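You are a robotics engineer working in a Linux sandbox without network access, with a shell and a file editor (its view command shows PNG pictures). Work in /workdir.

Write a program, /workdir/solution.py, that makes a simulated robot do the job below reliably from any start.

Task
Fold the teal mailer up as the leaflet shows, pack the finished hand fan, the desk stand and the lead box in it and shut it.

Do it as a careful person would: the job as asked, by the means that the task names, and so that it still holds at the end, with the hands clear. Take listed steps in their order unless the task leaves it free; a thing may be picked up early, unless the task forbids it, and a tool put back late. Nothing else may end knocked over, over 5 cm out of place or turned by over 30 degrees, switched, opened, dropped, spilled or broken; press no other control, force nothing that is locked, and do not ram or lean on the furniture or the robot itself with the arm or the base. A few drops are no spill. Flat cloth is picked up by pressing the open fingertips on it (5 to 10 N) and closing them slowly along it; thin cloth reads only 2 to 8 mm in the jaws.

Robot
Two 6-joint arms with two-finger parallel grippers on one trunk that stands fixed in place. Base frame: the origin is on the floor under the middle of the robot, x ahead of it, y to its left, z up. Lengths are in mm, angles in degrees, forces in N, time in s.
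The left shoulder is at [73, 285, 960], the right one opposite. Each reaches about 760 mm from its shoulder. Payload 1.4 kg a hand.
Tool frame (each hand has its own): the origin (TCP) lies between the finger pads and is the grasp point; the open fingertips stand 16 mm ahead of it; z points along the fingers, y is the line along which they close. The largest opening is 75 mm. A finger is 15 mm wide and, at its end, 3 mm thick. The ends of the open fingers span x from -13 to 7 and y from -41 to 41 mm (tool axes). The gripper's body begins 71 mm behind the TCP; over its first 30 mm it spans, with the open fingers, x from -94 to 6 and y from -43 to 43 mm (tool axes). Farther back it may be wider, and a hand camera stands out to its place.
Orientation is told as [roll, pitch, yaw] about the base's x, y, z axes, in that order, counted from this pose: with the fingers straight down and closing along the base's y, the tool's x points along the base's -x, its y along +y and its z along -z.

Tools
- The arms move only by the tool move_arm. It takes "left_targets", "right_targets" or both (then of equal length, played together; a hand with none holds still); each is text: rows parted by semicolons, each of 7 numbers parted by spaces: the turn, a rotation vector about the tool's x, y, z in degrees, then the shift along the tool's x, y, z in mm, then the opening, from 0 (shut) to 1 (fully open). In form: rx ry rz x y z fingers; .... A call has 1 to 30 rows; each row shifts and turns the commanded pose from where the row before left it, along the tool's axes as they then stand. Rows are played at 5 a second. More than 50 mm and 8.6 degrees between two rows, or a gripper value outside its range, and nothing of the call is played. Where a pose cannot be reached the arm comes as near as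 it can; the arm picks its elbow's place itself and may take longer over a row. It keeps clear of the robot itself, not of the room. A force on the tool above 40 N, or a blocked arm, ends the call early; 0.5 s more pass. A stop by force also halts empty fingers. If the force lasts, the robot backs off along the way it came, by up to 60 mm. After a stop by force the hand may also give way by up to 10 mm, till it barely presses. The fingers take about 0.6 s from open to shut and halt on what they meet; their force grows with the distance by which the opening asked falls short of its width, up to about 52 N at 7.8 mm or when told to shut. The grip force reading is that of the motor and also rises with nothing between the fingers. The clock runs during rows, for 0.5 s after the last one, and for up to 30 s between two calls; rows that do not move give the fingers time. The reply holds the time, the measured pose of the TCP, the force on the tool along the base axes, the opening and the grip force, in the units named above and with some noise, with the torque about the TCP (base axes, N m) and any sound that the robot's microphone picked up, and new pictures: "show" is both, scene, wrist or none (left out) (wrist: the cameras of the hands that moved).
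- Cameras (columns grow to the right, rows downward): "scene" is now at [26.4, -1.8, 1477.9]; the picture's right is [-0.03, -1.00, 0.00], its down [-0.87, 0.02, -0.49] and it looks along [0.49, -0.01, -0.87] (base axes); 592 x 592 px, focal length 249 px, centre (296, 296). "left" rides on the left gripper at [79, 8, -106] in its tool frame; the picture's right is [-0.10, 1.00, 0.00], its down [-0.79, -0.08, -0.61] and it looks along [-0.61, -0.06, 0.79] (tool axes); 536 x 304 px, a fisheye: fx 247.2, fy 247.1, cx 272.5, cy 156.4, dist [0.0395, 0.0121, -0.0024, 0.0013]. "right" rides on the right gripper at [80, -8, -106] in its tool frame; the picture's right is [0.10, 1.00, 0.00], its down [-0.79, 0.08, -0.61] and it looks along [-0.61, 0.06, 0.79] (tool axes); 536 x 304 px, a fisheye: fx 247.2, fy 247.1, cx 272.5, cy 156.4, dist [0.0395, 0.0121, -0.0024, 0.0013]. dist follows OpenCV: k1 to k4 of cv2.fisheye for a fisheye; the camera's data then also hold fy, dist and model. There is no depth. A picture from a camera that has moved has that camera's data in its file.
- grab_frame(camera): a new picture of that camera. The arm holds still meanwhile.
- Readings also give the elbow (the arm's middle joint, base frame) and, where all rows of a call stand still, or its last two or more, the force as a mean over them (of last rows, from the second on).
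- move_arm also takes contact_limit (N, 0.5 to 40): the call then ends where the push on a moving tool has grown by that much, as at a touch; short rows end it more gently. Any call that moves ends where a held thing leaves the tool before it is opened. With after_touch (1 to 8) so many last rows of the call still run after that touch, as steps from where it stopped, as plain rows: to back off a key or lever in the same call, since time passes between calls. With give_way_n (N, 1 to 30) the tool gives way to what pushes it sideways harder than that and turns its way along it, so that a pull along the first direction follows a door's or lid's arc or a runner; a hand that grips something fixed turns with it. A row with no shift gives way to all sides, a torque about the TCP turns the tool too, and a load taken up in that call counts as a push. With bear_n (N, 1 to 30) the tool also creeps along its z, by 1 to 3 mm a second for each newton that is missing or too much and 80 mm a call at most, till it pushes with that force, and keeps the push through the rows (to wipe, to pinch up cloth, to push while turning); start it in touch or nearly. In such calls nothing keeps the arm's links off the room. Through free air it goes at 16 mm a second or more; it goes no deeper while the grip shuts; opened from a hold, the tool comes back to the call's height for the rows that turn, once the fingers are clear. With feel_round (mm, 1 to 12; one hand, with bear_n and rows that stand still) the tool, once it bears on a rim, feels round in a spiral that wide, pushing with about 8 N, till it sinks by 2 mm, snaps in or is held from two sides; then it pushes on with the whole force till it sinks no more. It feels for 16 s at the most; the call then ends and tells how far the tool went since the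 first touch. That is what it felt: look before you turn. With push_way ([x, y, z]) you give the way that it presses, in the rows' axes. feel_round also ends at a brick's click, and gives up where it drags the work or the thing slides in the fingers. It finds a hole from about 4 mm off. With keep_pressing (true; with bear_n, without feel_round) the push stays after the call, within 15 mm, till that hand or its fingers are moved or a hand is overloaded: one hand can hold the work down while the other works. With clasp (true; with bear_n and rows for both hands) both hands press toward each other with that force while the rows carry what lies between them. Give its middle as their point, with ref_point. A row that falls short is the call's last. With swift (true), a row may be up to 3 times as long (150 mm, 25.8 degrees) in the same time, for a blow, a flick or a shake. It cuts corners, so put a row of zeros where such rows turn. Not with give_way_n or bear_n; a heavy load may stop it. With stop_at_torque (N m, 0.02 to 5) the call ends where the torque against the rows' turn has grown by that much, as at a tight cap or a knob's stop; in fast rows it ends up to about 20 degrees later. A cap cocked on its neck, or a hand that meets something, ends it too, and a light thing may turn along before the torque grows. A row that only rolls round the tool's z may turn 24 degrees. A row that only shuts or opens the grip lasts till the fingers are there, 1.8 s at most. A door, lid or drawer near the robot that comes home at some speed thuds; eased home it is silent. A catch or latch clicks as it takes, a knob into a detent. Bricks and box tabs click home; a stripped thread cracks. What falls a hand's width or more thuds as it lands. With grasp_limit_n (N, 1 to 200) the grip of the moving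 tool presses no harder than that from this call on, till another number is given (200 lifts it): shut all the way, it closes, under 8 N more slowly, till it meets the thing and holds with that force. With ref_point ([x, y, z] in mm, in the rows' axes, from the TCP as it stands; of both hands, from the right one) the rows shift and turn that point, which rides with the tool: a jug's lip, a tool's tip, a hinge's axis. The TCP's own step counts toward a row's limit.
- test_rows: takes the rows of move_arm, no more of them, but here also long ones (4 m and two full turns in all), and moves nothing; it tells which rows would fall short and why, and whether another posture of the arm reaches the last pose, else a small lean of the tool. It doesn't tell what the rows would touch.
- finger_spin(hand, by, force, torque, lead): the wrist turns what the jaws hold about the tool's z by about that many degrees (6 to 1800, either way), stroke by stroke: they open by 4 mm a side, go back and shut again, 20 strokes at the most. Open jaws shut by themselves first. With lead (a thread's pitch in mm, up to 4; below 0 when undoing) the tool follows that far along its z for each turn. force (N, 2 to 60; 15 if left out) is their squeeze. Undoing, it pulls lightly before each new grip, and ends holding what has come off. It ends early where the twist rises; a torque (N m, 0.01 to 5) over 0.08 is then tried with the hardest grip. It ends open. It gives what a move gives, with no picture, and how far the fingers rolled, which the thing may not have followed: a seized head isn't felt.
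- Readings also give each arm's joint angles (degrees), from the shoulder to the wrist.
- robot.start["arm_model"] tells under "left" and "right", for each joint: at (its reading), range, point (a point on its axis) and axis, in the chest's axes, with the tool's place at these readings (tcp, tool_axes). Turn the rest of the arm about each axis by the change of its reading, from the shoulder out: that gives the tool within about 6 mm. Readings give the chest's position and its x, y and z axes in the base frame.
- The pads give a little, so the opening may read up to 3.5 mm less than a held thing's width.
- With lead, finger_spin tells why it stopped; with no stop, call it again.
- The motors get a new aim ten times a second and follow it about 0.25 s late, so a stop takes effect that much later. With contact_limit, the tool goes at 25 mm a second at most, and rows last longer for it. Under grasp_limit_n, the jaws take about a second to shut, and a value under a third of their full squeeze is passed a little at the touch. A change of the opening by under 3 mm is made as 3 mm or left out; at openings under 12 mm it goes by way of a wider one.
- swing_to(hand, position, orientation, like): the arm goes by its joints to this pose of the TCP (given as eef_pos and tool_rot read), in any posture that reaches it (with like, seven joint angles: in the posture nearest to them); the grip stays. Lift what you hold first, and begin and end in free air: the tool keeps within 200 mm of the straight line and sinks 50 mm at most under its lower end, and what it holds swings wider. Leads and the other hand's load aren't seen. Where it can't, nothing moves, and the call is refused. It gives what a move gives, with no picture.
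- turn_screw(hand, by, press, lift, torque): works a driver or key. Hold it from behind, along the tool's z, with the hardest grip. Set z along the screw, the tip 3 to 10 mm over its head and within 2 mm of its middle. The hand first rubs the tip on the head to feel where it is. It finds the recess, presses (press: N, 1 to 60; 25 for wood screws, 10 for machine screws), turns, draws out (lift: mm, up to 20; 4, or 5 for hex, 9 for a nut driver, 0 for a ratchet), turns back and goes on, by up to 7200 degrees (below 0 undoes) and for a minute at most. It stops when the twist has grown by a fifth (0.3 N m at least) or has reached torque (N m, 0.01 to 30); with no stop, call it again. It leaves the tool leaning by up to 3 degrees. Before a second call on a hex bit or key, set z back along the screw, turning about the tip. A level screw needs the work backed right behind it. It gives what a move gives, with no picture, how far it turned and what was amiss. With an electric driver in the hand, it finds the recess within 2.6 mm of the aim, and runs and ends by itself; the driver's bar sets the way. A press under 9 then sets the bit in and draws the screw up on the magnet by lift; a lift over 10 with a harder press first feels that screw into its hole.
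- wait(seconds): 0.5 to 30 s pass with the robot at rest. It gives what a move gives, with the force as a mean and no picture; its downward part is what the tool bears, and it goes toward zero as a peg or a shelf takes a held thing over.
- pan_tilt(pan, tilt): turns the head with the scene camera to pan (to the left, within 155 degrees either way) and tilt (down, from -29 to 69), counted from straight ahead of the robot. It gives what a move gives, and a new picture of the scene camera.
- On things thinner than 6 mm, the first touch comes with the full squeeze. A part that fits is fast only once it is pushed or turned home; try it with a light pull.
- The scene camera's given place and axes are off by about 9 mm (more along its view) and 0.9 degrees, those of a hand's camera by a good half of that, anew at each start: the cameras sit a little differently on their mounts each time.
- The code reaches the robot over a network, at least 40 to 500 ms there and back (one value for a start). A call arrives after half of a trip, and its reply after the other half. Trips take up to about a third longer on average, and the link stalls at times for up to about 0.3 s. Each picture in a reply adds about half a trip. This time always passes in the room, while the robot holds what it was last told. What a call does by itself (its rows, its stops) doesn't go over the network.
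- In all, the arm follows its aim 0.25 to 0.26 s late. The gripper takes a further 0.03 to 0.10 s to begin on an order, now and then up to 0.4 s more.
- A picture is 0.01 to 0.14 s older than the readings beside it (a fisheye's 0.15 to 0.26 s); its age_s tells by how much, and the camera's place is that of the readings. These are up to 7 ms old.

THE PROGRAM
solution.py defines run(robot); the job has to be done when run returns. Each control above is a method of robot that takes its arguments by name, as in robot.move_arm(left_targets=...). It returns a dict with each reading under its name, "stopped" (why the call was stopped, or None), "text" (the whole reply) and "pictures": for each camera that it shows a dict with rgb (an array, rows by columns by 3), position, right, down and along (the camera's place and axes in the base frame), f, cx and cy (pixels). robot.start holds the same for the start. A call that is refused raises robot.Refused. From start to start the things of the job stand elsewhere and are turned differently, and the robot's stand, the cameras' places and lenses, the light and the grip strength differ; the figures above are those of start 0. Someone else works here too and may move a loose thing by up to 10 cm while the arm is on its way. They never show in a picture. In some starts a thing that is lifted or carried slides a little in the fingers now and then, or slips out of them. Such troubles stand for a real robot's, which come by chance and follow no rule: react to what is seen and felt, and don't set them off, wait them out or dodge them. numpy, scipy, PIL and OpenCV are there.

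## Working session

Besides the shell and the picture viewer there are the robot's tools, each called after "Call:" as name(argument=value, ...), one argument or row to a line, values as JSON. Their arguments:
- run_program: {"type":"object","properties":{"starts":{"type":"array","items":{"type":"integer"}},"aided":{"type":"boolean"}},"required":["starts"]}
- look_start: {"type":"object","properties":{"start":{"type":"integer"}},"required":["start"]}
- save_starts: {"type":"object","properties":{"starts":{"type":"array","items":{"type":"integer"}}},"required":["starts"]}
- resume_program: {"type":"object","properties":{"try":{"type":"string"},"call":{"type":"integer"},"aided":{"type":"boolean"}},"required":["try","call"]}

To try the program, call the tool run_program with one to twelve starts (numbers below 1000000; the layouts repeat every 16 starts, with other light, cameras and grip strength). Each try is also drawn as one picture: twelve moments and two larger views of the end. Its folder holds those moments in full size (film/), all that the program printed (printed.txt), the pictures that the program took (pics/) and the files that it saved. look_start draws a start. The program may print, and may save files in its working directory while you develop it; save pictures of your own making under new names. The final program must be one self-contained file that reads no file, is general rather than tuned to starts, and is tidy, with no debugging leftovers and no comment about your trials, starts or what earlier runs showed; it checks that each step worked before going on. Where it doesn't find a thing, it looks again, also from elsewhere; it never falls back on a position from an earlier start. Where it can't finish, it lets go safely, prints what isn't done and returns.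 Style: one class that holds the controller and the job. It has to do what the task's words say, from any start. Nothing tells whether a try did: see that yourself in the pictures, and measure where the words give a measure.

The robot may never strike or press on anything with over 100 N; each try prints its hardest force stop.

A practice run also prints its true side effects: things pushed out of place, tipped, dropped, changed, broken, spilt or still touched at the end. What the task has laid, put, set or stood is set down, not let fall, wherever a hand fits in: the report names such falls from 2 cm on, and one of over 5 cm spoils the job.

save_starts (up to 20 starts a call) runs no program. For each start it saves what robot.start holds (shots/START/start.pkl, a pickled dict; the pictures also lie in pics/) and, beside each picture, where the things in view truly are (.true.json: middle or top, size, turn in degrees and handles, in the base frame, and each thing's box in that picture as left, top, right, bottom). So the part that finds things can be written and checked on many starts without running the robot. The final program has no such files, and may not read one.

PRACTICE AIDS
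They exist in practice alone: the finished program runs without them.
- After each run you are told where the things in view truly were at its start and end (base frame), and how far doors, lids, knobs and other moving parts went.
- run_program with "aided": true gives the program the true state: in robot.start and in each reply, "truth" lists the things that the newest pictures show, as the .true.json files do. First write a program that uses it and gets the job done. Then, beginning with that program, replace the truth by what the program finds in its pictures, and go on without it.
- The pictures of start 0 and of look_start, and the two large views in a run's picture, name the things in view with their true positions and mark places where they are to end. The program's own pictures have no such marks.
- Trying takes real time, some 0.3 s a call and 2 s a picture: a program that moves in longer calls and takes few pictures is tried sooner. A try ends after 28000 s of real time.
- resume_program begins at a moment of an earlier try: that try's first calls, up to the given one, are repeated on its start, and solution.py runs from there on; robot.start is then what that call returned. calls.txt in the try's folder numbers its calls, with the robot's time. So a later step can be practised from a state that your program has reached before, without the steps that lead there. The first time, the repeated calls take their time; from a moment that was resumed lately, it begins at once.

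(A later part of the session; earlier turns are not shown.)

```bash
cd /workdir; cat dev/g0.py dev/g1.py
```

```text
"""Fold the teal mailer, pack the fan, the desk stand and the lead box in it, and shut it.

Lengths are in mm and angles in degrees.  The box frame has its origin on the table under the
middle of the mailer's floor, x toward the lid, y to the left and z up.
"""
import itertools
import math
import re

import cv2
import numpy as np
from scipy.ndimage import map_coordinates
from scipy.spatial.transform import Rotation

HANDS = ('left', 'right')
SIDE = {'left': 1, 'right': -1}
OTHER = {'left': 'right', 'right': 'left'}
X, Y, Z = np.eye(3)
TIP, OUTER_TIP = (0, 0, 16), (0, 37.5, 16)                   # spots of the left tool
HAND_CORNERS = np.array([(-95, -45, -50), (-95, 45, -50), (93, 0, -106), (-73, 0, -150)])
BODY = (875, 900), (195, 135)                                # how far ahead the robot's trunk ends, by height
DOWN = np.diag([-1.0, 1.0, -1.0])
TABLE = 740.0
CARD = 3.0
FRONT_CREASE = np.array([-64, 0, 1.5])

JOINT_RANGE = np.array([[-148, 173], [-88, 118], [2, 175], [-88, 88], [2, 178], [-118, 118]], float)
STIFFNESS = np.radians([75, 75, 75, 14, 12, 10])            # N m per degree
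FRICTION = np.array([[0.27, 0.2, 0.15, 1.1, 0.75, 0.9],      # degrees that a moving joint trails,
                     [0, 0.26, 0.32, 1.0, 0, 0]])           # and how that grows with its load

# One half of the flat blank's outline, from the thumb notch round to the middle of the tuck flap.
OUTLINE = [(-128.3, 10), (-128.3, 109.8), (-125.8, 109.8), (-125.8, 144), (-112, 170), (-70, 170),
           (-65.5, 170), (-65.5, 179.5), (-61.5, 179.5), (-59, 249), (59, 249), (61.5, 179.5),
           (65.5, 179.5), (65.5, 170), (70, 170), (112, 170), (125.8, 144), (125.8, 109.8),
           (129, 109.8), (129, 101.7), (133, 101.7), (137.5, 116), (147, 131), (165, 147.5),
           (185, 158), (228, 158), (249, 101.7), (253.7, 101.7), (253.7, 98), (297, 98), (308, 93),
           (312, 83), (312, 0)]
BLANK = np.array(OUTLINE + [(x, -y) for x, y in OUTLINE[-2::-1]], float)

FAN, STAND, LEAD_BOX = 'hand fan', 'desk stand', 'lead box'
TAKER = {FAN: 'left', STAND: 'right', LEAD_BOX: 'right'}
WIDTH = {FAN: 42, STAND: 36, LEAD_BOX: 36}                   # where they are held
SQUEEZE = {FAN: 35, STAND: 18, LEAD_BOX: 18}
LIFT = 42                                                    # how high they are carried over the table

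CELL = 4.0                                                   # of the maps of the table
GROUND = np.stack(np.broadcast_arrays(np.arange(-60, 980, CELL)[:, None], np.arange(-700, 700, CELL), TABLE), -1)


class Failed(Exception):
    """A step of the job could not be done."""


def vec(*values):
    return np.array(values, float)


def unit(v):
    return np.asarray(v, float) / np.linalg.norm(v)


def turn(axis, degrees):
    return Rotation.from_rotvec(unit(axis) * math.radians(degrees)).as_matrix()


def from_rotvec(degrees):
    return Rotation.from_rotvec(np.radians(degrees)).as_matrix()


def to_rotvec(matrix):
    return np.degrees(Rotation.from_matrix(matrix).as_rotvec())


def sind(degrees):
    return math.sin(math.radians(degrees))


def cosd(degrees):
    return math.cos(math.radians(degrees))


def slant(tilt, toward=0.0):
    """The lean of a hand that is tilted outward and then swung round toward the robot."""
    return tilt * cosd(toward), tilt * sind(toward), -toward


def leaning(out, near=0.0, yaw=0.0):
    """The left tool's axes when it leans outward and toward the robot, with its camera turned outward."""
    return from_rotvec(vec(-out, -near, 0)) @ turn(Z, -yaw) @ DOWN


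def forward(hand, q):
    """The TCP's place and axes at these six joint angles, and the Jacobian there (m, rad)."""
    s = SIDE[hand]
    points = np.array([[60, 0, 960], [80, 0, 960], [80, 0, 1224], [325, 0, 1284], [399, 0, 1284],
                       [399, 0, 1284]], float) + 300 * s * Y
    axes = np.array([-s * Z, Y, Y, Y, s * Z, -s * X])
    turns = from_rotvec(axes * (q - vec(0, 0, 90, 0, 90, 0))[:, None])
    R, p = np.eye(3), np.zeros(3)
    for i in range(6):
        shift = points[i] - turns[i] @ points[i]
        points[i], axes[i] = R @ points[i] + p, R @ axes[i]
        p, R = R @ shift + p, R @ turns[i]
    p = R @ vec(565.3, 300 * s, 1240) + p
    return p, R @ np.column_stack([-Z, Y, X]), np.vstack([np.cross(axes, p - points).T / 1000, axes.T])


def inverse(hand, p, R):
    """The six joint angles for a pose of the TCP, or None where it is out of reach."""
    s = SIDE[hand]
    wrist = p - 166.3 * R[:, 2] - 44 * R[:, 0] - vec(60, 300 * s, 960)
    yaw = math.atan2(wrist[1], wrist[0])
    ahead, across = vec(math.cos(yaw), math.sin(yaw), 0), vec(-math.sin(yaw), math.cos(yaw), 0)
    pitch = math.atan2(-R[2, 2], R[:, 2] @ ahead)
    link = ahead * math.cos(pitch) - Z * math.sin(pitch)
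    reach, height = (wrist - 74 * link) @ ahead - 20, (wrist - 74 * link)[2]
    upper, fore, span = 264.0, math.hypot(245, 60), math.hypot(reach, height)
    if not upper - fore < span < upper + fore:
        return None
    lift = math.atan2(height, reach) + math.acos((upper ** 2 + span ** 2 - fore ** 2) / (2 * upper * span))
    slope = math.atan2(height - upper * math.sin(lift), reach - upper * math.cos(lift)) - math.atan2(60, 245)
    level = np.cross(across, link)
    roll = math.atan2(R[:, 0] @ np.cross(R[:, 2], level), R[:, 0] @ level)
    swing = math.asin(np.clip(R[:, 2] @ across, -1, 1))
    bend = (pitch + slope + math.pi) % (2 * math.pi) - math.pi
    return np.degrees([-s * yaw, math.pi / 2 - lift, lift - slope, bend, math.pi / 2 + s * swing, -s * roll])


def slack(hand, p, R):
    """How many degrees the nearest joint is from the end of its range at a pose."""
    q = inverse(hand, p, R)
    if q is None:
        return -99.0
    return float(min((q - JOINT_RANGE[:, 0]).min(), (JOINT_RANGE[:, 1] - q).min(), q[2] - 22))


def within_reach(hand, p, R):
    """This pose, or the nearest one that the arm reaches by leaning the tool about its fingertips."""
    across = np.cross(Z, p - vec(60, 300 * SIDE[hand], 0))
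    for lean in sorted(range(-40, 41, 2), key=abs):
        leaned = turn(across, lean) @ R
        place = p + 16 * (R - leaned)[:, 2]
        if slack(hand, place, leaned) > 3:
            return place, leaned
    raise Failed(f'the {hand} hand cannot reach {np.round(p)}')


def project(picture, place, axes, points):
    """Pixels of points for a camera at this place, with these axes (right, down, along)."""
    d = (points - place) @ axes
    if 'dist' not in picture:
        return d[..., :2] / np.maximum(d[..., 2:], 1.0) * picture['f'] + vec(picture['cx'], picture['cy'])
    r = np.hypot(d[..., 0], d[..., 1]) + 1e-9
    t = np.arctan2(r, d[..., 2])
    bent = t * np.polyval([*picture['dist'][::-1], 1], np.minimum(t, 1.5) ** 2)
    return d[..., :2] * (bent / r)[..., None] * vec(picture['f'], picture['fy']) + vec(picture['cx'], picture['cy'])


def sample(image, pixels):
    return map_coordinates(image, [pixels[..., 1] - 0.5, pixels[..., 0] - 0.5], order=1, cval=np.nan)


def colours(picture):
    """How teal, how bright and how blue each pixel is."""
    r, g, b = np.moveaxis(cv2.GaussianBlur(picture['rgb'].astype(np.float32), (0, 0), 0.7), -1, 0)
    return (g - r) / (g + r + 20), (r + g + b) / 3, (b - g) / (b + g + 20)


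def camera_axes(picture):
    u, _, v = np.linalg.svd(np.column_stack([picture['right'], picture['down'], picture['along']]))
    return u @ v


def along_polygon(corners, spacing):
    """Points along a polygon's longer sides, and the sides' directions there."""
    points, ways = [], []
    for a, b in zip(corners[:-1], corners[1:]):
        count = int(np.linalg.norm(b - a) / spacing - 0.4)
        points += [a + (b - a) * (i + 0.5) / count for i in range(count)]
        ways += [unit(b - a)] * max(count, 0)
    return np.array(points), np.array(ways)


def prism(outline, low=0.0, high=CARD):
    return np.array([(x, y, z) for z in (low, high) for x, y in outline], float)


def block(x0, x1, y0, y1, low=0.0, high=CARD):
    return prism([(x0, y0), (x1, y0), (x1, y1), (x0, y1)], low, high)


def panel_list():
    """Each panel's name, the panel that it hangs on, a point of its crease, the crease's axis and its shape."""
    flap = [(253.7, 98), (297, 98), (308, 93), (312, 83)]
    ear = prism([(67, 109.8), (125.8, 109.8), (125.8, 144), (112, 170), (67, 170)])
    wing = prism([(133, 101.7), (137.5, 116), (147, 131), (165, 147.5), (185, 158), (228, 158), (249, 101.7)])
    panels = [('floor', None, (64, 0), Y, block(-64, 64, -113.3, 113.3)),
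              ('front', 'floor', (-64, 0), Y, block(-128.3, -64, -109.8, 109.8)),
              ('back', 'floor', (64, 0), -Y, block(64, 129, -109.8, 109.8)),
              ('lid', 'back', (129, 0), -Y, block(129, 253.7, -101.7, 101.7)),
              ('flap', 'lid', (253.7, 0), -Y, prism(flap + [(x, -y) for x, y in flap[::-1]]))]
    for hand, s in SIDE.items():
        panels += [(f'{hand}_{name}', parent, (0, s * y), s * X, shape * (1, s, 1)) for name, parent, y, shape in (
            ('front_ear', 'front', 109.8, ear * (-1, 1, 1)), ('back_ear', 'back', 109.8, ear),
            ('outer', 'floor', 113.3, block(-65.5, 65.5, 113.3, 178.3)),
            ('top', hand + '_outer', 178.3, block(-61.5, 61.5, 178.3, 185)),
            ('inner', hand + '_top', 185, block(-60, 60, 185, 249)), ('wing', 'lid', 101.7, wing))]
    return panels


PANELS = panel_list()

# The things as convex solids; the fan's x points to the end of its handle.
SHAPES = {FAN: [prism([(35 * cosd(a) - 52.5, 35 * sind(a)) for a in range(0, 360, 30)], 0, 44)]
          + [block(x, x + 36, -21, 21, 0, 28) for x in (-20.5, 15.5, 51.5)],
          STAND: [block(-34, 34, -19, 19), block(-25, 25, -18, 18, 0, 26)],
          LEAD_BOX: [block(-37.5, 37.5, -18, 18, 0, 22)]}


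def folded(angles):
    """The mailer's panels in the box frame; the floor's angle tips it about the back wall's crease."""
    frames, solids = {None: (np.zeros(3), np.eye(3))}, []
    turns = from_rotvec([axis * angles.get(name, 0.0) for name, _, _, axis, _ in PANELS])
    for (name, parent, crease, _, shape), T in zip(PANELS, turns):
        (p, R), crease = frames[parent], vec(*crease, CARD / 2)
        p, R = frames[name] = p + R @ (crease - T @ crease), R @ T
        solids.append(shape @ R.T + p)
    return solids


def placed(solids, place, axes):
    return [solid @ axes.T + place for solid in solids]


def paint(outlines, shape):
    """A mask of the convex hulls of these sets of (column, row) points."""
    mask = np.zeros(shape, np.uint8)
    for outline in outlines:
        points = np.round((np.clip(outline, -3000, 3000) - 0.5) * 16).astype(np.int32)
        cv2.fillConvexPoly(mask, cv2.convexHull(points), 1, shift=4)
    return mask


def grown(mask, cells):
    """A mask widened by so many cells, or narrowed where that is below zero."""
    disc = cv2.getStructuringElement(cv2.MORPH_ELLIPSE, (2 * abs(round(cells)) + 1,) * 2)
    return (cv2.dilate if cells > 0 else cv2.erode)(mask.astype(np.uint8), disc) > 0


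def footprint(solids):
    """The cells of the table's map that lie under these solids."""
    return paint([(solid - GROUND[0, 0])[:, 1::-1] / CELL + 0.5 for solid in solids], GROUND.shape[:2]) > 0


def stencil(solids, yaw):
    """The footprint of solids round the origin, as a kernel for the table's map."""
    half = int(max(np.abs(solid[:, :2]).max() for solid in solids) * 1.42 / CELL) + 6
    outlines = [solid[:, 1::-1] / CELL + half + 0.5 for solid in placed(solids, 0, turn(Z, yaw))]
    return paint(outlines, (2 * half + 1,) * 2).astype(np.float32)


def best_match(ground, solids, yaws):
    """The score, place and yaw at which solids best cover what is marked on a map, and nothing round it is."""
    best = (-1.0,)
    for yaw in yaws:
        shape = stencil(solids, yaw)
        score = cv2.filter2D(ground.astype(np.float32), -1, (1.5 * shape - 0.5 * grown(shape, 4)) / shape.sum(),
                             borderType=cv2.BORDER_CONSTANT)
        best = max(best, (score.max(), score.argmax(), yaw))
    return best[0], GROUND.reshape(-1, 3)[best[1]].copy(), float(best[2])


def fit_shape(picture, colour, solids, guess, spread, ignore=None):
    """The parameters at which solids(parameters) cover what has this colour in a picture.

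    Also gives the share of the shape that shows in that colour, and the share that is belied.
    """
    fine, coarse = (3, 1) if picture['name'] == 'scene' else (1, 2)
    share, known = picture[colour]
    pixels = project(picture, *picture['view'], np.vstack(solids(guess)))
    size = np.array(known.shape[::-1])
    low = np.clip(pixels.min(0) - 28 * coarse, 0, size - 8).astype(int)
    count = np.maximum((np.minimum(pixels.max(0) + 28 * coarse, size) - low) // coarse, 4).astype(int)
    window = np.s_[low[1]:low[1] + count[1] * coarse, low[0]:low[0] + count[0] * coarse]

    def shrunk(image):
        return cv2.resize(image.astype(np.float32), tuple(count), interpolation=cv2.INTER_AREA)

    def drawn(x):
        parts = solids(x)
        points = (project(picture, *picture['view'], np.vstack(parts)) - low) * fine
        return shrunk(paint(np.split(points, np.cumsum([len(p) for p in parts[:-1]])), count[::-1] * coarse * fine))

    share, known = shrunk(share[window]), shrunk((known if ignore is None else known & ~ignore)[window])
    x = guess
    for blur in (8, 8, 6, 6, 4, 4, 3, 2, 1.5, 1, 1):
        def misses(image):
            return cv2.GaussianBlur(image * known, (0, 0), blur)[::int(blur), ::int(blur)].ravel() * int(blur)

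        now, steps = drawn(x), np.diag(spread * (0.06 + 0.03 * blur))
        slope = np.array([misses(drawn(x + step) - drawn(x - step)) for step in steps]) / (0.12 + 0.06 * blur)
        change = np.linalg.solve(slope @ slope.T + 2 * np.eye(len(x)), slope @ misses(share - now) + 2 * (guess - x) / spread)
        x = x + spread * change / max(1.0, np.abs(change).max())
    now = drawn(x)
    near = grown(now > 0.5, 6)
    return x, (now * known * share).sum() / (now.sum() + 1), (np.abs(now - share) * known)[near].sum() / (now.sum() + 1)


class MailerJob:
    def __init__(self, robot):
        self.robot = robot
        self.reading = robot.start
        self.command = {hand: self.read_pose(hand) for hand in HANDS}
        self.goal = dict(self.command)
        self.opening = {hand: min(1.0, self.reading[hand + '_opening'] / 75) for hand in HANDS}
        self.heading = {hand: np.zeros(6) for hand in HANDS}
        self.push = {hand: np.zeros(3) for hand in HANDS}
        self.trim = {hand: np.zeros(6) for hand in HANDS}
        self.error = {hand: np.zeros(24) for hand in HANDS}
        self.origin, self.yaw, self.angles = vec(350, 0, TABLE), 0.0, {}
        self.places, self.packed, self.awkward, self.table_colour = {}, [], set(), {}
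        self.head = self.other_teal = self.free = self.work = self.far = None
        self.held = self.grip = self.carried = None

    # ------------------------------------------------------------------ the arms
< truncated lines 327-387 >
...e, None)[:4]
                    ways[hand].append(tuple(old if new is None else new for old, new in zip(ways[hand][-1], point)))
        rows = {hand: [] for hand in ways}
        for i in range(1, max(map(len, ways.values()))):
            legs = {hand: (way[min(i, len(way)) - 1], way[min(i, len(way) - 1)]) for hand, way in ways.items()}
            count = max(max((np.linalg.norm(b[0] - a[0]) + 2.5 * np.linalg.norm(b[3] - a[3])) / step,
                            np.linalg.norm(to_rotvec(a[1].T @ b[1])) / 6.5, 1) for a, b in legs.values())
            for hand, (a, b) in legs.items():
                spin = to_rotvec(a[1].T @ b[1])
                rows[hand] += [(a[0] + t * (b[0] - a[0]), a[1] @ from_rotvec(t * spin), b[2], a[3] + t * (b[3] - a[3]))
                               for t in np.linspace(0, 1, math.ceil(count - 1e-6) + 1)[1:]]
        total, first = len(next(iter(rows.values()))), 0
        while first < total:
            aims = {hand: [self.aim(hand, *row) for row in rows[hand][first:first + 24]] for hand in ways}
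            reply, played = self.play(aims, **options, **({'show': show} if show and first + 24 >= total else {}))
            if reply['stopped'] and (self.carried or 'left the tool' not in reply['stopped']):
                break
            first += played
        return reply

    def aim(self, hand, p, R, opening, push):
        """The pose to command so that the hand comes to (p, R) and pushes with this force."""
        q = self.joints_for(hand, p, R)
        arm = forward(hand, q)[2].T @ np.vstack([np.eye(3), np.cross(R[:, 2] * 0.016, np.eye(3)).T])
        change = q - self.joints_for(hand, *self.goal[hand])
        self.heading[hand] = np.clip(self.heading[hand] + change / 0.15, -1, 1)
        self.goal[hand], self.opening[hand], self.push[hand] = (p, R), opening, push
        q = q + self.trail(hand, q) + arm @ push / STIFFNESS + self.trim[hand]
        return (*forward(hand, np.clip(q, JOINT_RANGE[:, 0] + 1, JOINT_RANGE[:, 1] - 1))[:2], opening)

    def play(self, aims, **options):
        """Send commanded poses as rows, halving those that are too long; also tells how many were played."""
        texts, numbers = {hand: [] for hand in aims}, []
        for i in range(len(next(iter(aims.values())))):
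            parts = max(max(np.linalg.norm(aims[hand][i][0] - self.command[hand][0]) / 48,
                            np.linalg.norm(to_rotvec(self.command[hand][1].T @ aims[hand][i][1])) / 8.4, 1)
                        for hand in aims)
            parts = math.ceil(parts)
            numbers += [i] * parts
            for hand in aims:
                (p0, R0), (p1, R1, opening) = self.command[hand], aims[hand][i]
                spin = to_rotvec(R0.T @ R1) / parts
                for k in range(parts):
                    shift = (R0 @ from_rotvec(spin * k)).T @ (p1 - p0) / parts
                    texts[hand].append(' '.join(f'{v:.3f}' for v in (*spin, *shift, opening)))
                self.command[hand] = (p1, R1)
        for first in range(0, len(numbers), 30):
            reply = self.call('move_arm', **{h + '_targets': '; '.join(texts[h][first:first + 30]) for h in aims},
                              **options)
            if reply['stopped'] or 'short' in reply['text']:
                for h in aims:
                    self.command[h], self.goal[h] = self.read_pose(h), self.pose(h)
                    self.push[h], self.trim[h], self.heading[h] = np.zeros(3), np.zeros(6), np.zeros(6)
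                row = re.search(r'in row (\d+)', reply['text'])
                played = numbers[min(first + int(row[1]), len(numbers)) - 1] if row else numbers[-1]
                return dict(reply, stopped=reply['stopped'] or 'fell short'), max(played, 1)
        return reply, numbers[-1] + 1

    def settle(self, *hands, within=1.5, tries=3):
        """Take out what is left of the joints' lag while the hands are in free air."""
        for _ in range(tries):
            late = [h for h in hands if np.linalg.norm(self.pose(h)[0] - self.goal[h][0]) > within]
            if not late:
                return
            for hand in late:
                lag = self.joints_for(hand, *self.goal[hand]) - self.read_joints(hand)
                far = np.abs(lag) > vec(0.08, 0.08, 0.1, 0.2, 0.2, 0.4)
                onward = far & (lag * self.heading[hand] > 0.9 * np.abs(lag))
                self.trim[hand] = np.clip(self.trim[hand] + np.where(onward, lag, 0), -2, 2)
                self.heading[hand] = np.where(far, np.sign(lag), self.heading[hand])
            self.move(**{hand: [()] for hand in late})

    # ------------------------------------------------------------------ frames

    def axes(self):
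        return turn(Z, self.yaw)

    def to_base(self, point):
        return self.origin + np.asarray(point, float) @ self.axes().T

    def to_box(self, point):
        return (point - self.origin) @ self.axes()

    def at(self, point, R, opening=None, push=(0, 0, 0), spot=(0, 0, 16)):
        """The waypoint that puts a spot of the tool at a point of the box frame."""
        R = self.axes() @ R
        return self.to_base(point) - R @ vec(*spot), R, opening, self.axes() @ vec(*push)

    def where(self, hand, spot=(0, 0, 16)):
        p, R = self.pose(hand)
        return self.to_box(p + R @ vec(*spot))

    # ------------------------------------------------------------------ the cameras

    def shot(self, camera, reply=None):
        """A picture, with the camera's calibrated place and axes added to it."""
        reply = reply or self.call('grab_frame', camera=camera)
        picture = dict(reply['pictures'][camera], name=camera)
        picture['teal'], picture['bright'], picture['blue'] = colours(picture)
        place, axes = vec(*picture['position']), camera_axes(picture)
        if camera == 'scene':
            picture['view'] = self.head or (place, axes)
        else:
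            p, R = self.read_pose(camera)
            picture['joints'], picture['mount'] = self.read_joints(camera), (R.T @ (place - p), R.T @ axes)
            picture['view'] = self.hand_view(picture, self.error[camera])
        if camera in self.table_colour:
            self.classify(picture)
        return picture

    def hand_view(self, picture, error):
        hand, q = picture['name'], picture['joints']
        p, R, _ = forward(hand, q + error[:6] + error[6:12] * self.weight_torque(hand, q))
        return p + R @ (picture['mount'][0] + error[12:15]), R @ from_rotvec(error[15:18]) @ picture['mount'][1]

    def find_blank(self, picture):
        """Place the flat blank by laying its shape over the teal on the table."""
        teal = self.ground_map(picture, (picture['teal'] > 0.12) & (picture['blue'] < 0.09))
        score, self.origin, self.yaw = best_match(teal, folded({}), range(-70, 71, 2))
        return score > 0.7

    def fit_blank(self, picture):
        """The camera's place and axes in the box frame, from the flat blank's outline.

        Also gives the weight matrix of that estimate; None where too little of the outline shows.
        """
        points, ways = along_polygon(np.c_[BLANK, np.full(len(BLANK), CARD)], 6)
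        outward = np.cross(Z, ways)
        place, axes = self.to_box(picture['view'][0]), self.axes().T @ picture['view'][1]
        spread = vec(20, 20, 20, 5, 5, 5) if picture['name'] != 'scene' else vec(15, 15, 15, 2, 2, 2)

        def pixels(x, p):
            return project(picture, place + x[:3], from_rotvec(x[3:]) @ axes, p)

        x = np.zeros(6)
        for reach in (30, 25, 20, 12, 8, 5, 4, 3) if picture['name'] != 'scene' else (8, 5, 3, 3):
            uv = pixels(x, points)
            normal = (pixels(x, points + ways) - uv)[:, ::-1] * vec(1, -1)
            normal /= np.linalg.norm(normal, axis=1)[:, None]
            normal *= np.sign(np.sum(normal * (pixels(x, points + outward) - uv), 1))[:, None]
            s = np.arange(-reach - 3, reach + 3.1, 0.5)
            line = uv[:, None] + s[None, :, None] * normal[:, None]
            teal, bright = sample(picture['teal'], line), sample(picture['bright'], line)
            border = (teal[:, :-12] > 0.13) & (teal[:, 12:] < 0.04) & (bright[:, 12:] > 0.9 * bright[:, :-12])
            drop = np.nan_to_num(np.where(border, teal[:, 4:-8] - teal[:, 8:-4], 0))
            drop *= np.exp(-0.5 * (s[6:-6] / reach) ** 2)
            good = drop.max(1) > 0.03
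            if good.sum() < 40:
                return None
            first = drop.argmax(1)[good]
            across = np.take_along_axis(teal[good], first[:, None] + np.arange(13), 1)
            share = np.clip((across - across[:, -1:]) / (across[:, :1] - across[:, -1:]), 0, 1).sum(1)
            found = uv[good] + (s[first] + 0.5 * share - 0.25)[:, None] * normal[good]
            prior = (reach / 3 / spread) ** 2
            for _ in range(4):
                miss = np.array([np.sum((pixels(x + 0.01 * d, points[good]) - found) * normal[good], 1)
                                 for d in np.vstack([np.zeros(6), np.eye(6)])])
                slope, weight = (miss[1:] - miss[0]) / 0.01, 1 / (1 + (4 * miss[0] / reach) ** 2)
                information = (slope * weight) @ slope.T + np.diag(prior)
                x = x - np.linalg.solve(information, slope @ (weight * miss[0]) + prior * x)
        if np.median(np.abs(miss[0])) > 0.8:
            return None
        return place + x[:3], from_rotvec(x[3:]) @ axes, information

    @staticmethod
    def find_fingertips(pictures):
        """The pixels of the two open fingertips: the ends of what is dark in all of the pictures."""
        green = np.percentile([p['rgb'][..., 1] for p in pictures], 70, axis=0).astype(np.float32)
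        green = cv2.resize(cv2.GaussianBlur(green, (0, 0), 0.6), None, fx=4, fy=4, interpolation=cv2.INTER_CUBIC)
        tips = []
        for sign in (-1, 1):
            u, v = np.round(4 * project(pictures[0], *pictures[0]['mount'], vec(7, 39 * sign, 16))).astype(int)
            window = green[v - 100:v + 200, u - 130:u + 130]
            dark = window < (np.percentile(window, 3) + np.percentile(window, 65)) / 2
            _, labels = cv2.connectedComponents(dark.astype(np.uint8))
            finger = np.bincount(labels[-1][labels[-1] > 0], minlength=1).argmax()
            rows, columns = np.nonzero((labels == finger) & dark)
            if not len(rows) or rows.min() == 0:
                return None
            tips.append(vec(columns[rows < rows.min() + 6].mean() + 0.5 + u - 130, rows.min() + v - 100) / 4)
        return np.array(tips)

    def solve_calibration(self, sights, tips):
        """Fit both arms' misreadings, their cameras' mounts and the blank's place to the sights."""
        spread = np.r_[1, 2.5, 2.5, 3, 1.5, 2, 0.01, 0.6, 0.5, 0.6, 0.6, 0.1, 4, 4, 5, 0.4, 0.4, 0.4]
        usual = np.r_[np.zeros(6), 0, 0.3, 0, 0.9, 0.6, 0, np.zeros(6)]
        loose = np.diag(vec(1.0, 1.0, 1.0, 0.2, 0.2, 0.2) ** 2)
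        weights = [np.linalg.cholesky(np.linalg.inv(np.linalg.inv(fit[2]) + loose)).T for _, fit in sights]

        def misses(x):
            errors = {'left': x[:18], 'right': x[18:36]}
            origin, axes = vec(x[36], x[37], TABLE), turn(Z, x[38])
            out = [(errors[hand] - usual) / spread for hand in HANDS]
            for (picture, fit), weight in zip(sights, weights):
                hand = picture['name']
                place, view = picture['view'] if hand == 'scene' else self.hand_view(picture, errors[hand])
                miss = np.r_[(place - origin) @ axes - fit[0], to_rotvec(axes.T @ view @ fit[1].T)]
                out.append(miss / vec(7, 7, 8, 0.7, 0.7, 0.7) if hand == 'scene' else weight @ miss)
            for hand in HANDS:
                picture = next(p for p, _ in sights if p['name'] == hand)
                place, view = picture['mount'][0] + errors[hand][12:15], from_rotvec(errors[hand][15:18])
                seen = project(picture, place, view @ picture['mount'][1], np.array([[7, -39, 16], [7, 39, 16]]))
                out.append((seen - tips[hand]).ravel() / 0.5)
            return np.concatenate(out)

        x = np.r_[self.error['left'][:18], self.error['right'][:18], self.origin[:2], self.yaw]
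        for _ in range(3):
            miss = misses(x)
            slope = np.array([misses(x + 0.01 * d) - miss for d in np.eye(len(x))]) / 0.01
            x = x - np.linalg.solve(slope @ slope.T, slope @ miss)
        self.error = {'left': x[:18], 'right': x[18:36]}
        self.origin, self.yaw = vec(x[36], x[37], TABLE), x[38]
        return misses(x)[36:]

    @staticmethod
    def round_blank(picture, fit):
        """The colours of the table just outside the flat blank."""
        points, ways = along_polygon(np.c_[BLANK, np.zeros(len(BLANK))], 10)
        pixels = project(picture, *fit[:2], points + 22 * np.cross(Z, ways))
        found = np.nan_to_num([sample(layer.astype(float), pixels) for layer in np.moveaxis(picture['rgb'], -1, 0)]).T
        return found[(found[:, 0] > 1.05 * found[:, 2]) & (found[:, 0] > 70)]

    def park(self, *hands):
        self.move(**{hand: [(vec(240, 430 * SIDE[hand], 960), DOWN, 1.0, np.zeros(3))] for hand in hands}, step=45)

    def calibrate(self):
        """Find the blank and use it as the target that calibrates the arms and all three cameras."""
        for hand in HANDS:
            self.swing(hand, vec(240, 430 * SIDE[hand], 960), DOWN)
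        scene = self.shot('scene', self.call('pan_tilt', pan=0, tilt=58))
        if not self.find_blank(scene):
            raise Failed('the mailer was not found')
        sights, tips = [(scene, self.fit_blank(scene))], {}
        views = [((-10, 150, 90), 10, 0, 0), ((20, 120, 60), 45, 30, 0), ((60, 130, 90), 85, 0, 25),
                 ((150, 60, 70), 30, 0, -25), ((40, 10, 100), 50, -20, 10), ((0, 190, 50), 0, 35, -10)]
        for hand in HANDS:
            s, pictures = SIDE[hand], []
            for (x, y, z), yaw, inward, ahead in views:
                R = turn(X, -s * inward) @ turn(Y, -ahead) @ turn(Z, -s * yaw) @ DOWN
                point = self.to_base((x, s * y, z)) - 16 * R[:, 2]
                if slack(hand, point, R) > 8:
                    self.move(**{hand: [(point, R, 1.0), ()]}, step=45)
                    pictures.append(self.shot(hand))
            self.park(hand)
            tips[hand] = self.find_fingertips(pictures)
            sights += [(p, fit) for p in pictures for fit in [self.fit_blank(p)] if fit]
        miss = self.solve_calibration(sights, tips)
        self.head = self.to_base(sights[0][1][0]), self.axes() @ sights[0][1][1]
        self.goal = {hand: self.pose(hand) for hand in HANDS}
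        for camera in ('scene', *HANDS):
            self.table_colour[camera] = np.median(np.vstack([self.round_blank(*s) for s in sights if s[0]['name'] == camera]), 0)
        self.debug('calibrated', len(sights), np.round(np.std(miss), 2), np.round(np.abs(miss).max(), 2), self.origin, self.yaw)
```

```bash
cd /workdir; sed -n 15,82p dev/g1.py; cat dev/cal.py; cat dev/e31.py; cat dev/dbg.py
```

```text
        self.held = self.grip = self.carried = None

    # ------------------------------------------------------------------ the arms

    def call(self, control, **arguments):
        reply = getattr(self.robot, control)(**arguments)
        if 'left_eef_pos' in reply:
            self.reading = reply
        return reply

    def read_pose(self, hand):
        angles = Rotation.from_euler('xyz', self.reading[hand + '_tool_rot'], degrees=True)
        return vec(*self.reading[hand + '_eef_pos']), angles.as_matrix() @ DOWN

    def read_joints(self, hand):
        q = inverse(hand, *self.read_pose(hand))
        return np.delete(vec(*self.reading[hand + '_joint angles']), 2) if q is None else q

    @staticmethod
    def weight_torque(hand, q):
        """The torque that a kilogram at the hand's middle puts on each joint."""
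        _, R, J = forward(hand, q)
        return -9.81 * (J[2] + np.cross(J[3:].T, R @ vec(-0.04, 0, -0.11))[:, 2])

    def trail(self, hand, q):
        """By how much friction holds each joint back from its command."""
        return (FRICTION[0] + FRICTION[1] * np.abs(self.weight_torque(hand, q))) * self.heading[hand]

    def misreading(self, hand, q):
        """By how much the joints truly stand off their readings: an offset and a sag."""
        return self.error[hand][:6] + self.error[hand][6:12] * self.weight_torque(hand, q)

    def pose(self, hand):
        """Where the TCP truly is."""
        q = self.read_joints(hand)
        return forward(hand, q + self.misreading(hand, q))[:2]

    def joints_for(self, hand, p, R):
        """The readings at which the TCP truly has this pose."""
        q = inverse(hand, *within_reach(hand, p, R))
        return q - self.misreading(hand, q - self.misreading(hand, q))

    def swing(self, hand, p, R):
        """Go to a pose through free air, which also makes the commanded pose known."""
        q = self.joints_for(hand, p, R)
        self.heading[hand] = np.sign(q - self.read_joints(hand))
        self.command[hand] = forward(hand, q + self.trail(hand, q))[:2]
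        angles = Rotation.from_matrix(self.command[hand][1] @ DOWN).as_euler('xyz', degrees=True)
        self.call('swing_to', hand=hand, position=self.command[hand][0].tolist(), orientation=angles.tolist(),
                  like=np.insert(q, 2, 0).tolist())
        self.goal[hand], self.push[hand], self.trim[hand] = (p, R), np.zeros(3), np.zeros(6)

    def move(self, left=None, right=None, step=25.0, show=None, **options):
        """Take one hand or both through waypoints (place, axes, opening, force on the work).

        What a waypoint leaves out stays as it is.  Each joint is led by what friction and the
        force will hold it back.
        """
        ways = {}
        for hand, way in (('left', left), ('right', right)):
            if way is not None:
                ways[hand] = [(*self.goal[hand], self.opening[hand], self.push[hand])]
                for point in way:
                    point = (*point, None, None, None, None)[:4]
                    ways[hand].append(tuple(old if new is None else new for old, new in zip(ways[hand][-1], point)))
        rows = {hand: [] for hand in ways}
        for i in range(1, max(map(len, ways.values()))):
            legs = {hand: (way[min(i, len(way)) - 1], way[min(i, len(way) - 1)]) for hand, way in ways.items()}
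# cal.py RUN... : extract calibration sights from runs -> dev/sights/<run>.pkl
exec(open('/workdir/dev/ov.py').read().split("if __name__")[0])
os.makedirs('/workdir/dev/sights',exist_ok=True)
for d in sorted(sum((glob.glob(f'/workdir/runs/{a}*') for a in sys.argv[1:]),[])):
    run=os.path.basename(d); s=Rec(run); first=min(s.snaps); s.__dict__.update(pickle.loads(s.snaps[first])); s.table_colour={}
    err,head=s.error,s.head; out=[]; used={}
    m=s.truth['teal mailer']
    for n,r in s.rec.items():
        if 'left_eef_pos' in r['r']: s.reading=r['r']
        for cam,meta in r['pics'].items():
            fs=[f for f in s.files if f.endswith(cam+'.png') and not os.path.basename(f).startswith('000')]; k=used[cam]=used.get(cam,-1)+1
            if n>first or k>=len(fs): continue
            pic=s.shot(cam,{'pictures':{cam:dict(meta,rgb=cv2.imread(fs[k])[...,::-1].copy())}})
            fit=s.fit_blank(pic)
            out.append(dict(n=n,fit=fit,pic={k:v for k,v in pic.items() if k not in('rgb','teal','bright','blue')},rgb=pic['rgb'],reading=s.reading,file=fs[k]))
    tips={h:s.find_fingertips([dict(o['pic'],rgb=o['rgb']) for o in out if o['pic']['name']==h]) for h in HANDS}
    for o in out: del o['rgb']
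    pickle.dump(dict(sights=out,tips=tips,truth=(m['centre'],m['yaw']+90),origin=s.origin,yaw=s.yaw,error=err),open(f'/workdir/dev/sights/{run}.pkl','wb'))
    print(run,''.join(o['pic']['name'][0].upper() if o['fit'] else o['pic']['name'][0] for o in out))
    if os.environ.get('V'):
      for o in out:
        if o['fit'] and o['pic']['name']!='scene':
            p,V=s.hand_view(o['pic'],err[o['pic']['name']]); A=s.axes(); f=o['fit']; sd=np.sqrt(np.diag(np.linalg.inv(f[2])))
            print('  ',o['pic']['name'][0],o['pic']['joints'].round(),'miss',(p-s.origin)@A-f[0],to_rotvec(A.T@V@f[1].T),'sd',sd)
      for h in HANDS: print('   err',h,err[h].round(1))
def exp(s):
    s.calibrate(); s.tie(); rng=np.random.default_rng(3)
    pts=along_polygon(np.c_[BLANK,np.full(len(BLANK),CARD)],6)[0]; pts=s.to_base(pts)
    for h in HANDS:
        pic=s.shot(h); m=vec(1,SIDE[h],1); V=[]
        for _ in range(4000):
            R=leaning(rng.uniform(-20,85),rng.uniform(-30,45),rng.uniform(-60,130))*m*m[:,None]
            p=vec(rng.uniform(270,640),rng.uniform(-50,380),TABLE+rng.uniform(60,190))*m-16*R[:,2]
            c=p+HAND_CORNERS@R.T
            if c[:,2].min()<TABLE+70 or c[:,0].min()<215 or c[:,0].max()>s.origin[0]+300 or slack(h,p,R)<10: continue
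            q=inverse(h,p,R)
            if abs(q[4]-90)>68: continue
            uv=project(pic,p+R@pic['mount'][0],R@pic['mount'][1],pts)
            if ((uv>10)&(uv<(526,294))).all(1).sum()>=130: V.append((q,p,R))
            if len(V)==26: break
        q0=s.read_joints(h)
        while V:
            q0,p,R=V.pop(int(np.argmin([np.abs((v[0]-q0)*(2,2,2,1,1,0.7)).sum() for v in V])))
            s.travel(h,(p,R,1.0),(p,R),step=45); s.shot(h)
        s.rise(h)
        for pt,lean in (((0,150),(10,5,20)),((190,70),(20,15,60)),((0,20),(5,10,0))):
            s.go(h,((*pt,90),lean,0),step=40); s.land(h,(*pt,3),lean,0,TIP,3); s.shot(h)
            s.go(h,((*pt,3),lean,0,(0,0,-11)),step=6); s.shot(h); s.go(h,((*pt,3),lean),((*pt,90),lean),step=30)
        s.park(h)
import pickle, time, base64
np.set_printoptions(precision=1, suppress=True, linewidth=200)
_log=open('log.txt','w')
def print(*a):
    _log.write(' '.join(map(str,a))+'\n'); _log.flush()
KEEP=None
class Dev(MailerJob):
    ncall=0; tough=1
    def __init__(s,robot,state=None):
        s.truth={}; s.rec=[]; s.snaps={}
        super().__init__(robot); s.note(robot.start)
        if state:
            s.__dict__.update(pickle.loads(base64.b64decode(state)))
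    def note(s,r):
        for t in r.get('truth') or []: s.truth[t['name'].replace('teal mailer ','').replace('finished ','')]=dict(t,t=r.get('t'),n=s.ncall+1)
    def snap(s):
        s.snaps[s.ncall]=pickle.dumps({k:v for k,v in s.__dict__.items() if k not in('robot','reading','rec','snaps')})
    def call(s,control,**a):
        r=super().call(control,**a); s.note(r); s.ncall+=1
        extra=[l for l in r['text'].split('\n') if not l.startswith(('t:','left_','right_','chest','head','left joints','right joints','stops so far'))]
        if r.get('stopped') or (extra and control!='grab_frame'): print('  #',s.ncall,re.sub(r'the commanded pose is now the measured one|.the readings are from after the stop.|approached as far as the arm can: |the force on the tool passed its limit','',' '.join(extra) or r.get('stopped'))[:150])
        s.rec.append(dict(n=s.ncall,control=control,args=a,cmd=dict(s.command),goal=dict(s.goal),push=dict(s.push),heading=dict(s.heading),r={k:v for k,v in r.items() if k!='pictures'},pics={k:{a:b for a,b in v.items() if a!='rgb'} for k,v in r.get('pictures',{}).items()},box=(s.origin,s.yaw)))
        if (r.get('stopped') and 'force' in r['stopped'] or 'out of reach' in r['text']) and not getattr(s,'tough',0): raise RuntimeError('stop')
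        return r
    def mark(s,tag):
        s.snap(); print('== MARK',tag,'call',s.ncall,'t',s.reading['t'])
        want={'back wall':{'back wall':72},'fold_walls':{'back wall':70,'front wall':70},'left side':{'left inner wall':75,'left outer wall':80},
              'fold_sides':{'right inner wall':75,'right outer wall':80,'left outer wall':80},'flap':{'tuck flap':45},'wings':{'left lid wing':40,'right lid wing':40},
              'wings in':{'left lid wing':75,'right lid wing':75,'lid':18}}.get(tag,{})
        for k,v in want.items():
            if s.truth and s.truth[k]['now']<v and getattr(s,'strict',1): raise RuntimeError(f'{tag}: {k} {s.truth[k]["now"]}')
    def save(s):
        pickle.dump(dict(rec=s.rec,snaps=s.snaps),open('rec.pkl','wb'))
    def ang(s,tag=''):
        t=s.reading['t']; m=s.truth.get('teal mailer')
        if not m: return
        short=lambda n:''.join(w[0] for w in n.split())
        print(f'[{s.ncall}]',tag,'| box',*(int(v) for v in m['centre']),int(m['yaw']+90),m['tilt'],' '.join(f"{short(n)}={v['now']:.0f}" for n,v in sorted(s.truth.items()) if 'now' in v and v['t']==t and abs(v['now'])>=1))
    def rep(s,h,spot=(0,0,16)):
        p,R=s.pose(h); g,G=s.goal[h]
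        return f"{h[0]} {s.where(h,spot)} e={s.axes().T@(p+R@vec(*spot)-g-G@vec(*spot))} r={np.linalg.norm(to_rotvec(R@G.T)):.1f} F={s.axes().T@vec(*s.reading[h+'_wrist_force'])} o={s.reading[h+'_opening']}"
    def note_step(s,tag,hand,spot=(0,0,16),cam=None):
        s.call('grab_frame',camera='scene'); n=s.ncall
        if cam or getattr(s,'wrist',0): s.call('grab_frame',camera=hand)
        s.snap()
        if not s.truth: return print(f"[{s.ncall}] {tag}:",s.rep(hand))
        m=s.truth['teal mailer']; short=lambda n:''.join(w[0] for w in n.split()).replace('llw','lwing').replace('rlw','rwing')
        t=s.reading['t']
        print(f"[{s.ncall} {t:.0f}s] {tag}:",s.rep(hand,vec(*spot)*vec(1,SIDE[hand],1)),'| box',*(int(v) for v in m['centre']),int(m['yaw']+90),m['tilt'],' '.join(f"{short(k)}={v['now']:.0f}" for k,v in sorted(s.truth.items()) if 'now' in v and v.get('n',0)>=n and abs(v['now'])>=2),s.tabs())
    def tabs(s):
        out=''
        for h in HANDS:
            try: a=np.cumsum([s.truth[f'{h} {n}']['now'] for n in ('outer wall','wall top','inner wall')])
            except KeyError: continue
            if a[2]>240: out+=f" tab{h[0]}={113.3+vec(65,6.7,67)@np.cos(np.radians(a)):.1f},{1.5+vec(65,6.7,67)@np.sin(np.radians(a)):.1f}"
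        return out
    def debug(s,*a): print(*a)
    def truebox(s):
        m=s.truth['teal mailer']; s.origin=vec(*m['centre'][:2],TABLE)+getattr(s,'dO',0); s.yaw=m['yaw']+90+getattr(s,'dY',0)
    def located(s,shown,belied,doubts):
        m=s.truth.get('teal mailer')
        if not m: return print('  locate',s.origin[:2],round(s.yaw,1),round(shown,2),round(belied,2),{k:round(s.angles[k]) for k in doubts})
        yaw=m['yaw']+90; o=vec(*m['centre'][:2],TABLE)+turn(Z,yaw)@vec(-64*(1-cosd(m['tilt'])),0,0)
        def tr(k): return m['tilt'] if k=='floor' else s.truth.get({'front':'front wall','back':'back wall','flap':'tuck flap'}.get(k,k.replace('_wing',' lid wing').replace('_',' ')),{}).get('now',0)
        print(f'  locate[{s.ncall}] d=',(s.origin-o-getattr(s,'dO',0))[:2],round(s.yaw-yaw-getattr(s,'dY',0),1),'q',round(shown,2),round(belied,2),' '.join(f"{k}={tr(k):.0f}{s.angles[k]-tr(k):+.0f}" for k in doubts))
    def spotted(s,name,pic,x,shown,belied):
        t=s.truth.get(name)
        if not t: return print('  spot',name,pic['name'],x,round(shown,2),round(belied,2))
        per=360 if name==FAN else 180
        print(f'  spot[{s.ncall}]',name,pic['name'],x,'d=',x[:2]-t['centre'][:2]-getattr(s,'dO',vec(0,0))[:2],round((x[2]-t['yaw']+per/2)%per-per/2,1),'q',round(shown,2),round(belied,2))
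    def survey(s):
        if s.truth: s.tie()
        super().survey()
    def items(s):
        if not s.truth: return
        m=s.truth['teal mailer']; A=turn(Z,m['yaw']+90)
        print('   items',{n[-4:]:(*((vec(*s.truth[n]['centre'])-vec(*m['centre'][:2],740))@A).round().astype(int).tolist(),int(s.truth[n]['yaw']-m['yaw']-90),s.truth[n]['tilt']) for n in SHAPES if n in s.truth})
    def two(s,tag,cam=None):
        s.note_step(tag,'left',(0,37.5*s.opening['left']+1,16),cam); print('       ',s.rep('right',(0,-37.5*s.opening['right']-1,16)))
    def tie(s):
        m=s.truth['teal mailer']; s.dO=s.origin-vec(*m['centre'][:2],TABLE); s.dY=s.yaw-m['yaw']-90; print('tie',s.dO,s.dY)
def run(robot):
    s=Dev(robot,globals().get('STATE'))
    try: exp(s)
    except Exception:
        import traceback,sys; e=sys.exc_info(); print('EXC',repr(e[1]),[f'{f.name}:{f.lineno}' for f in traceback.extract_tb(e[2])])
    s.mark('end'); s.save()
```

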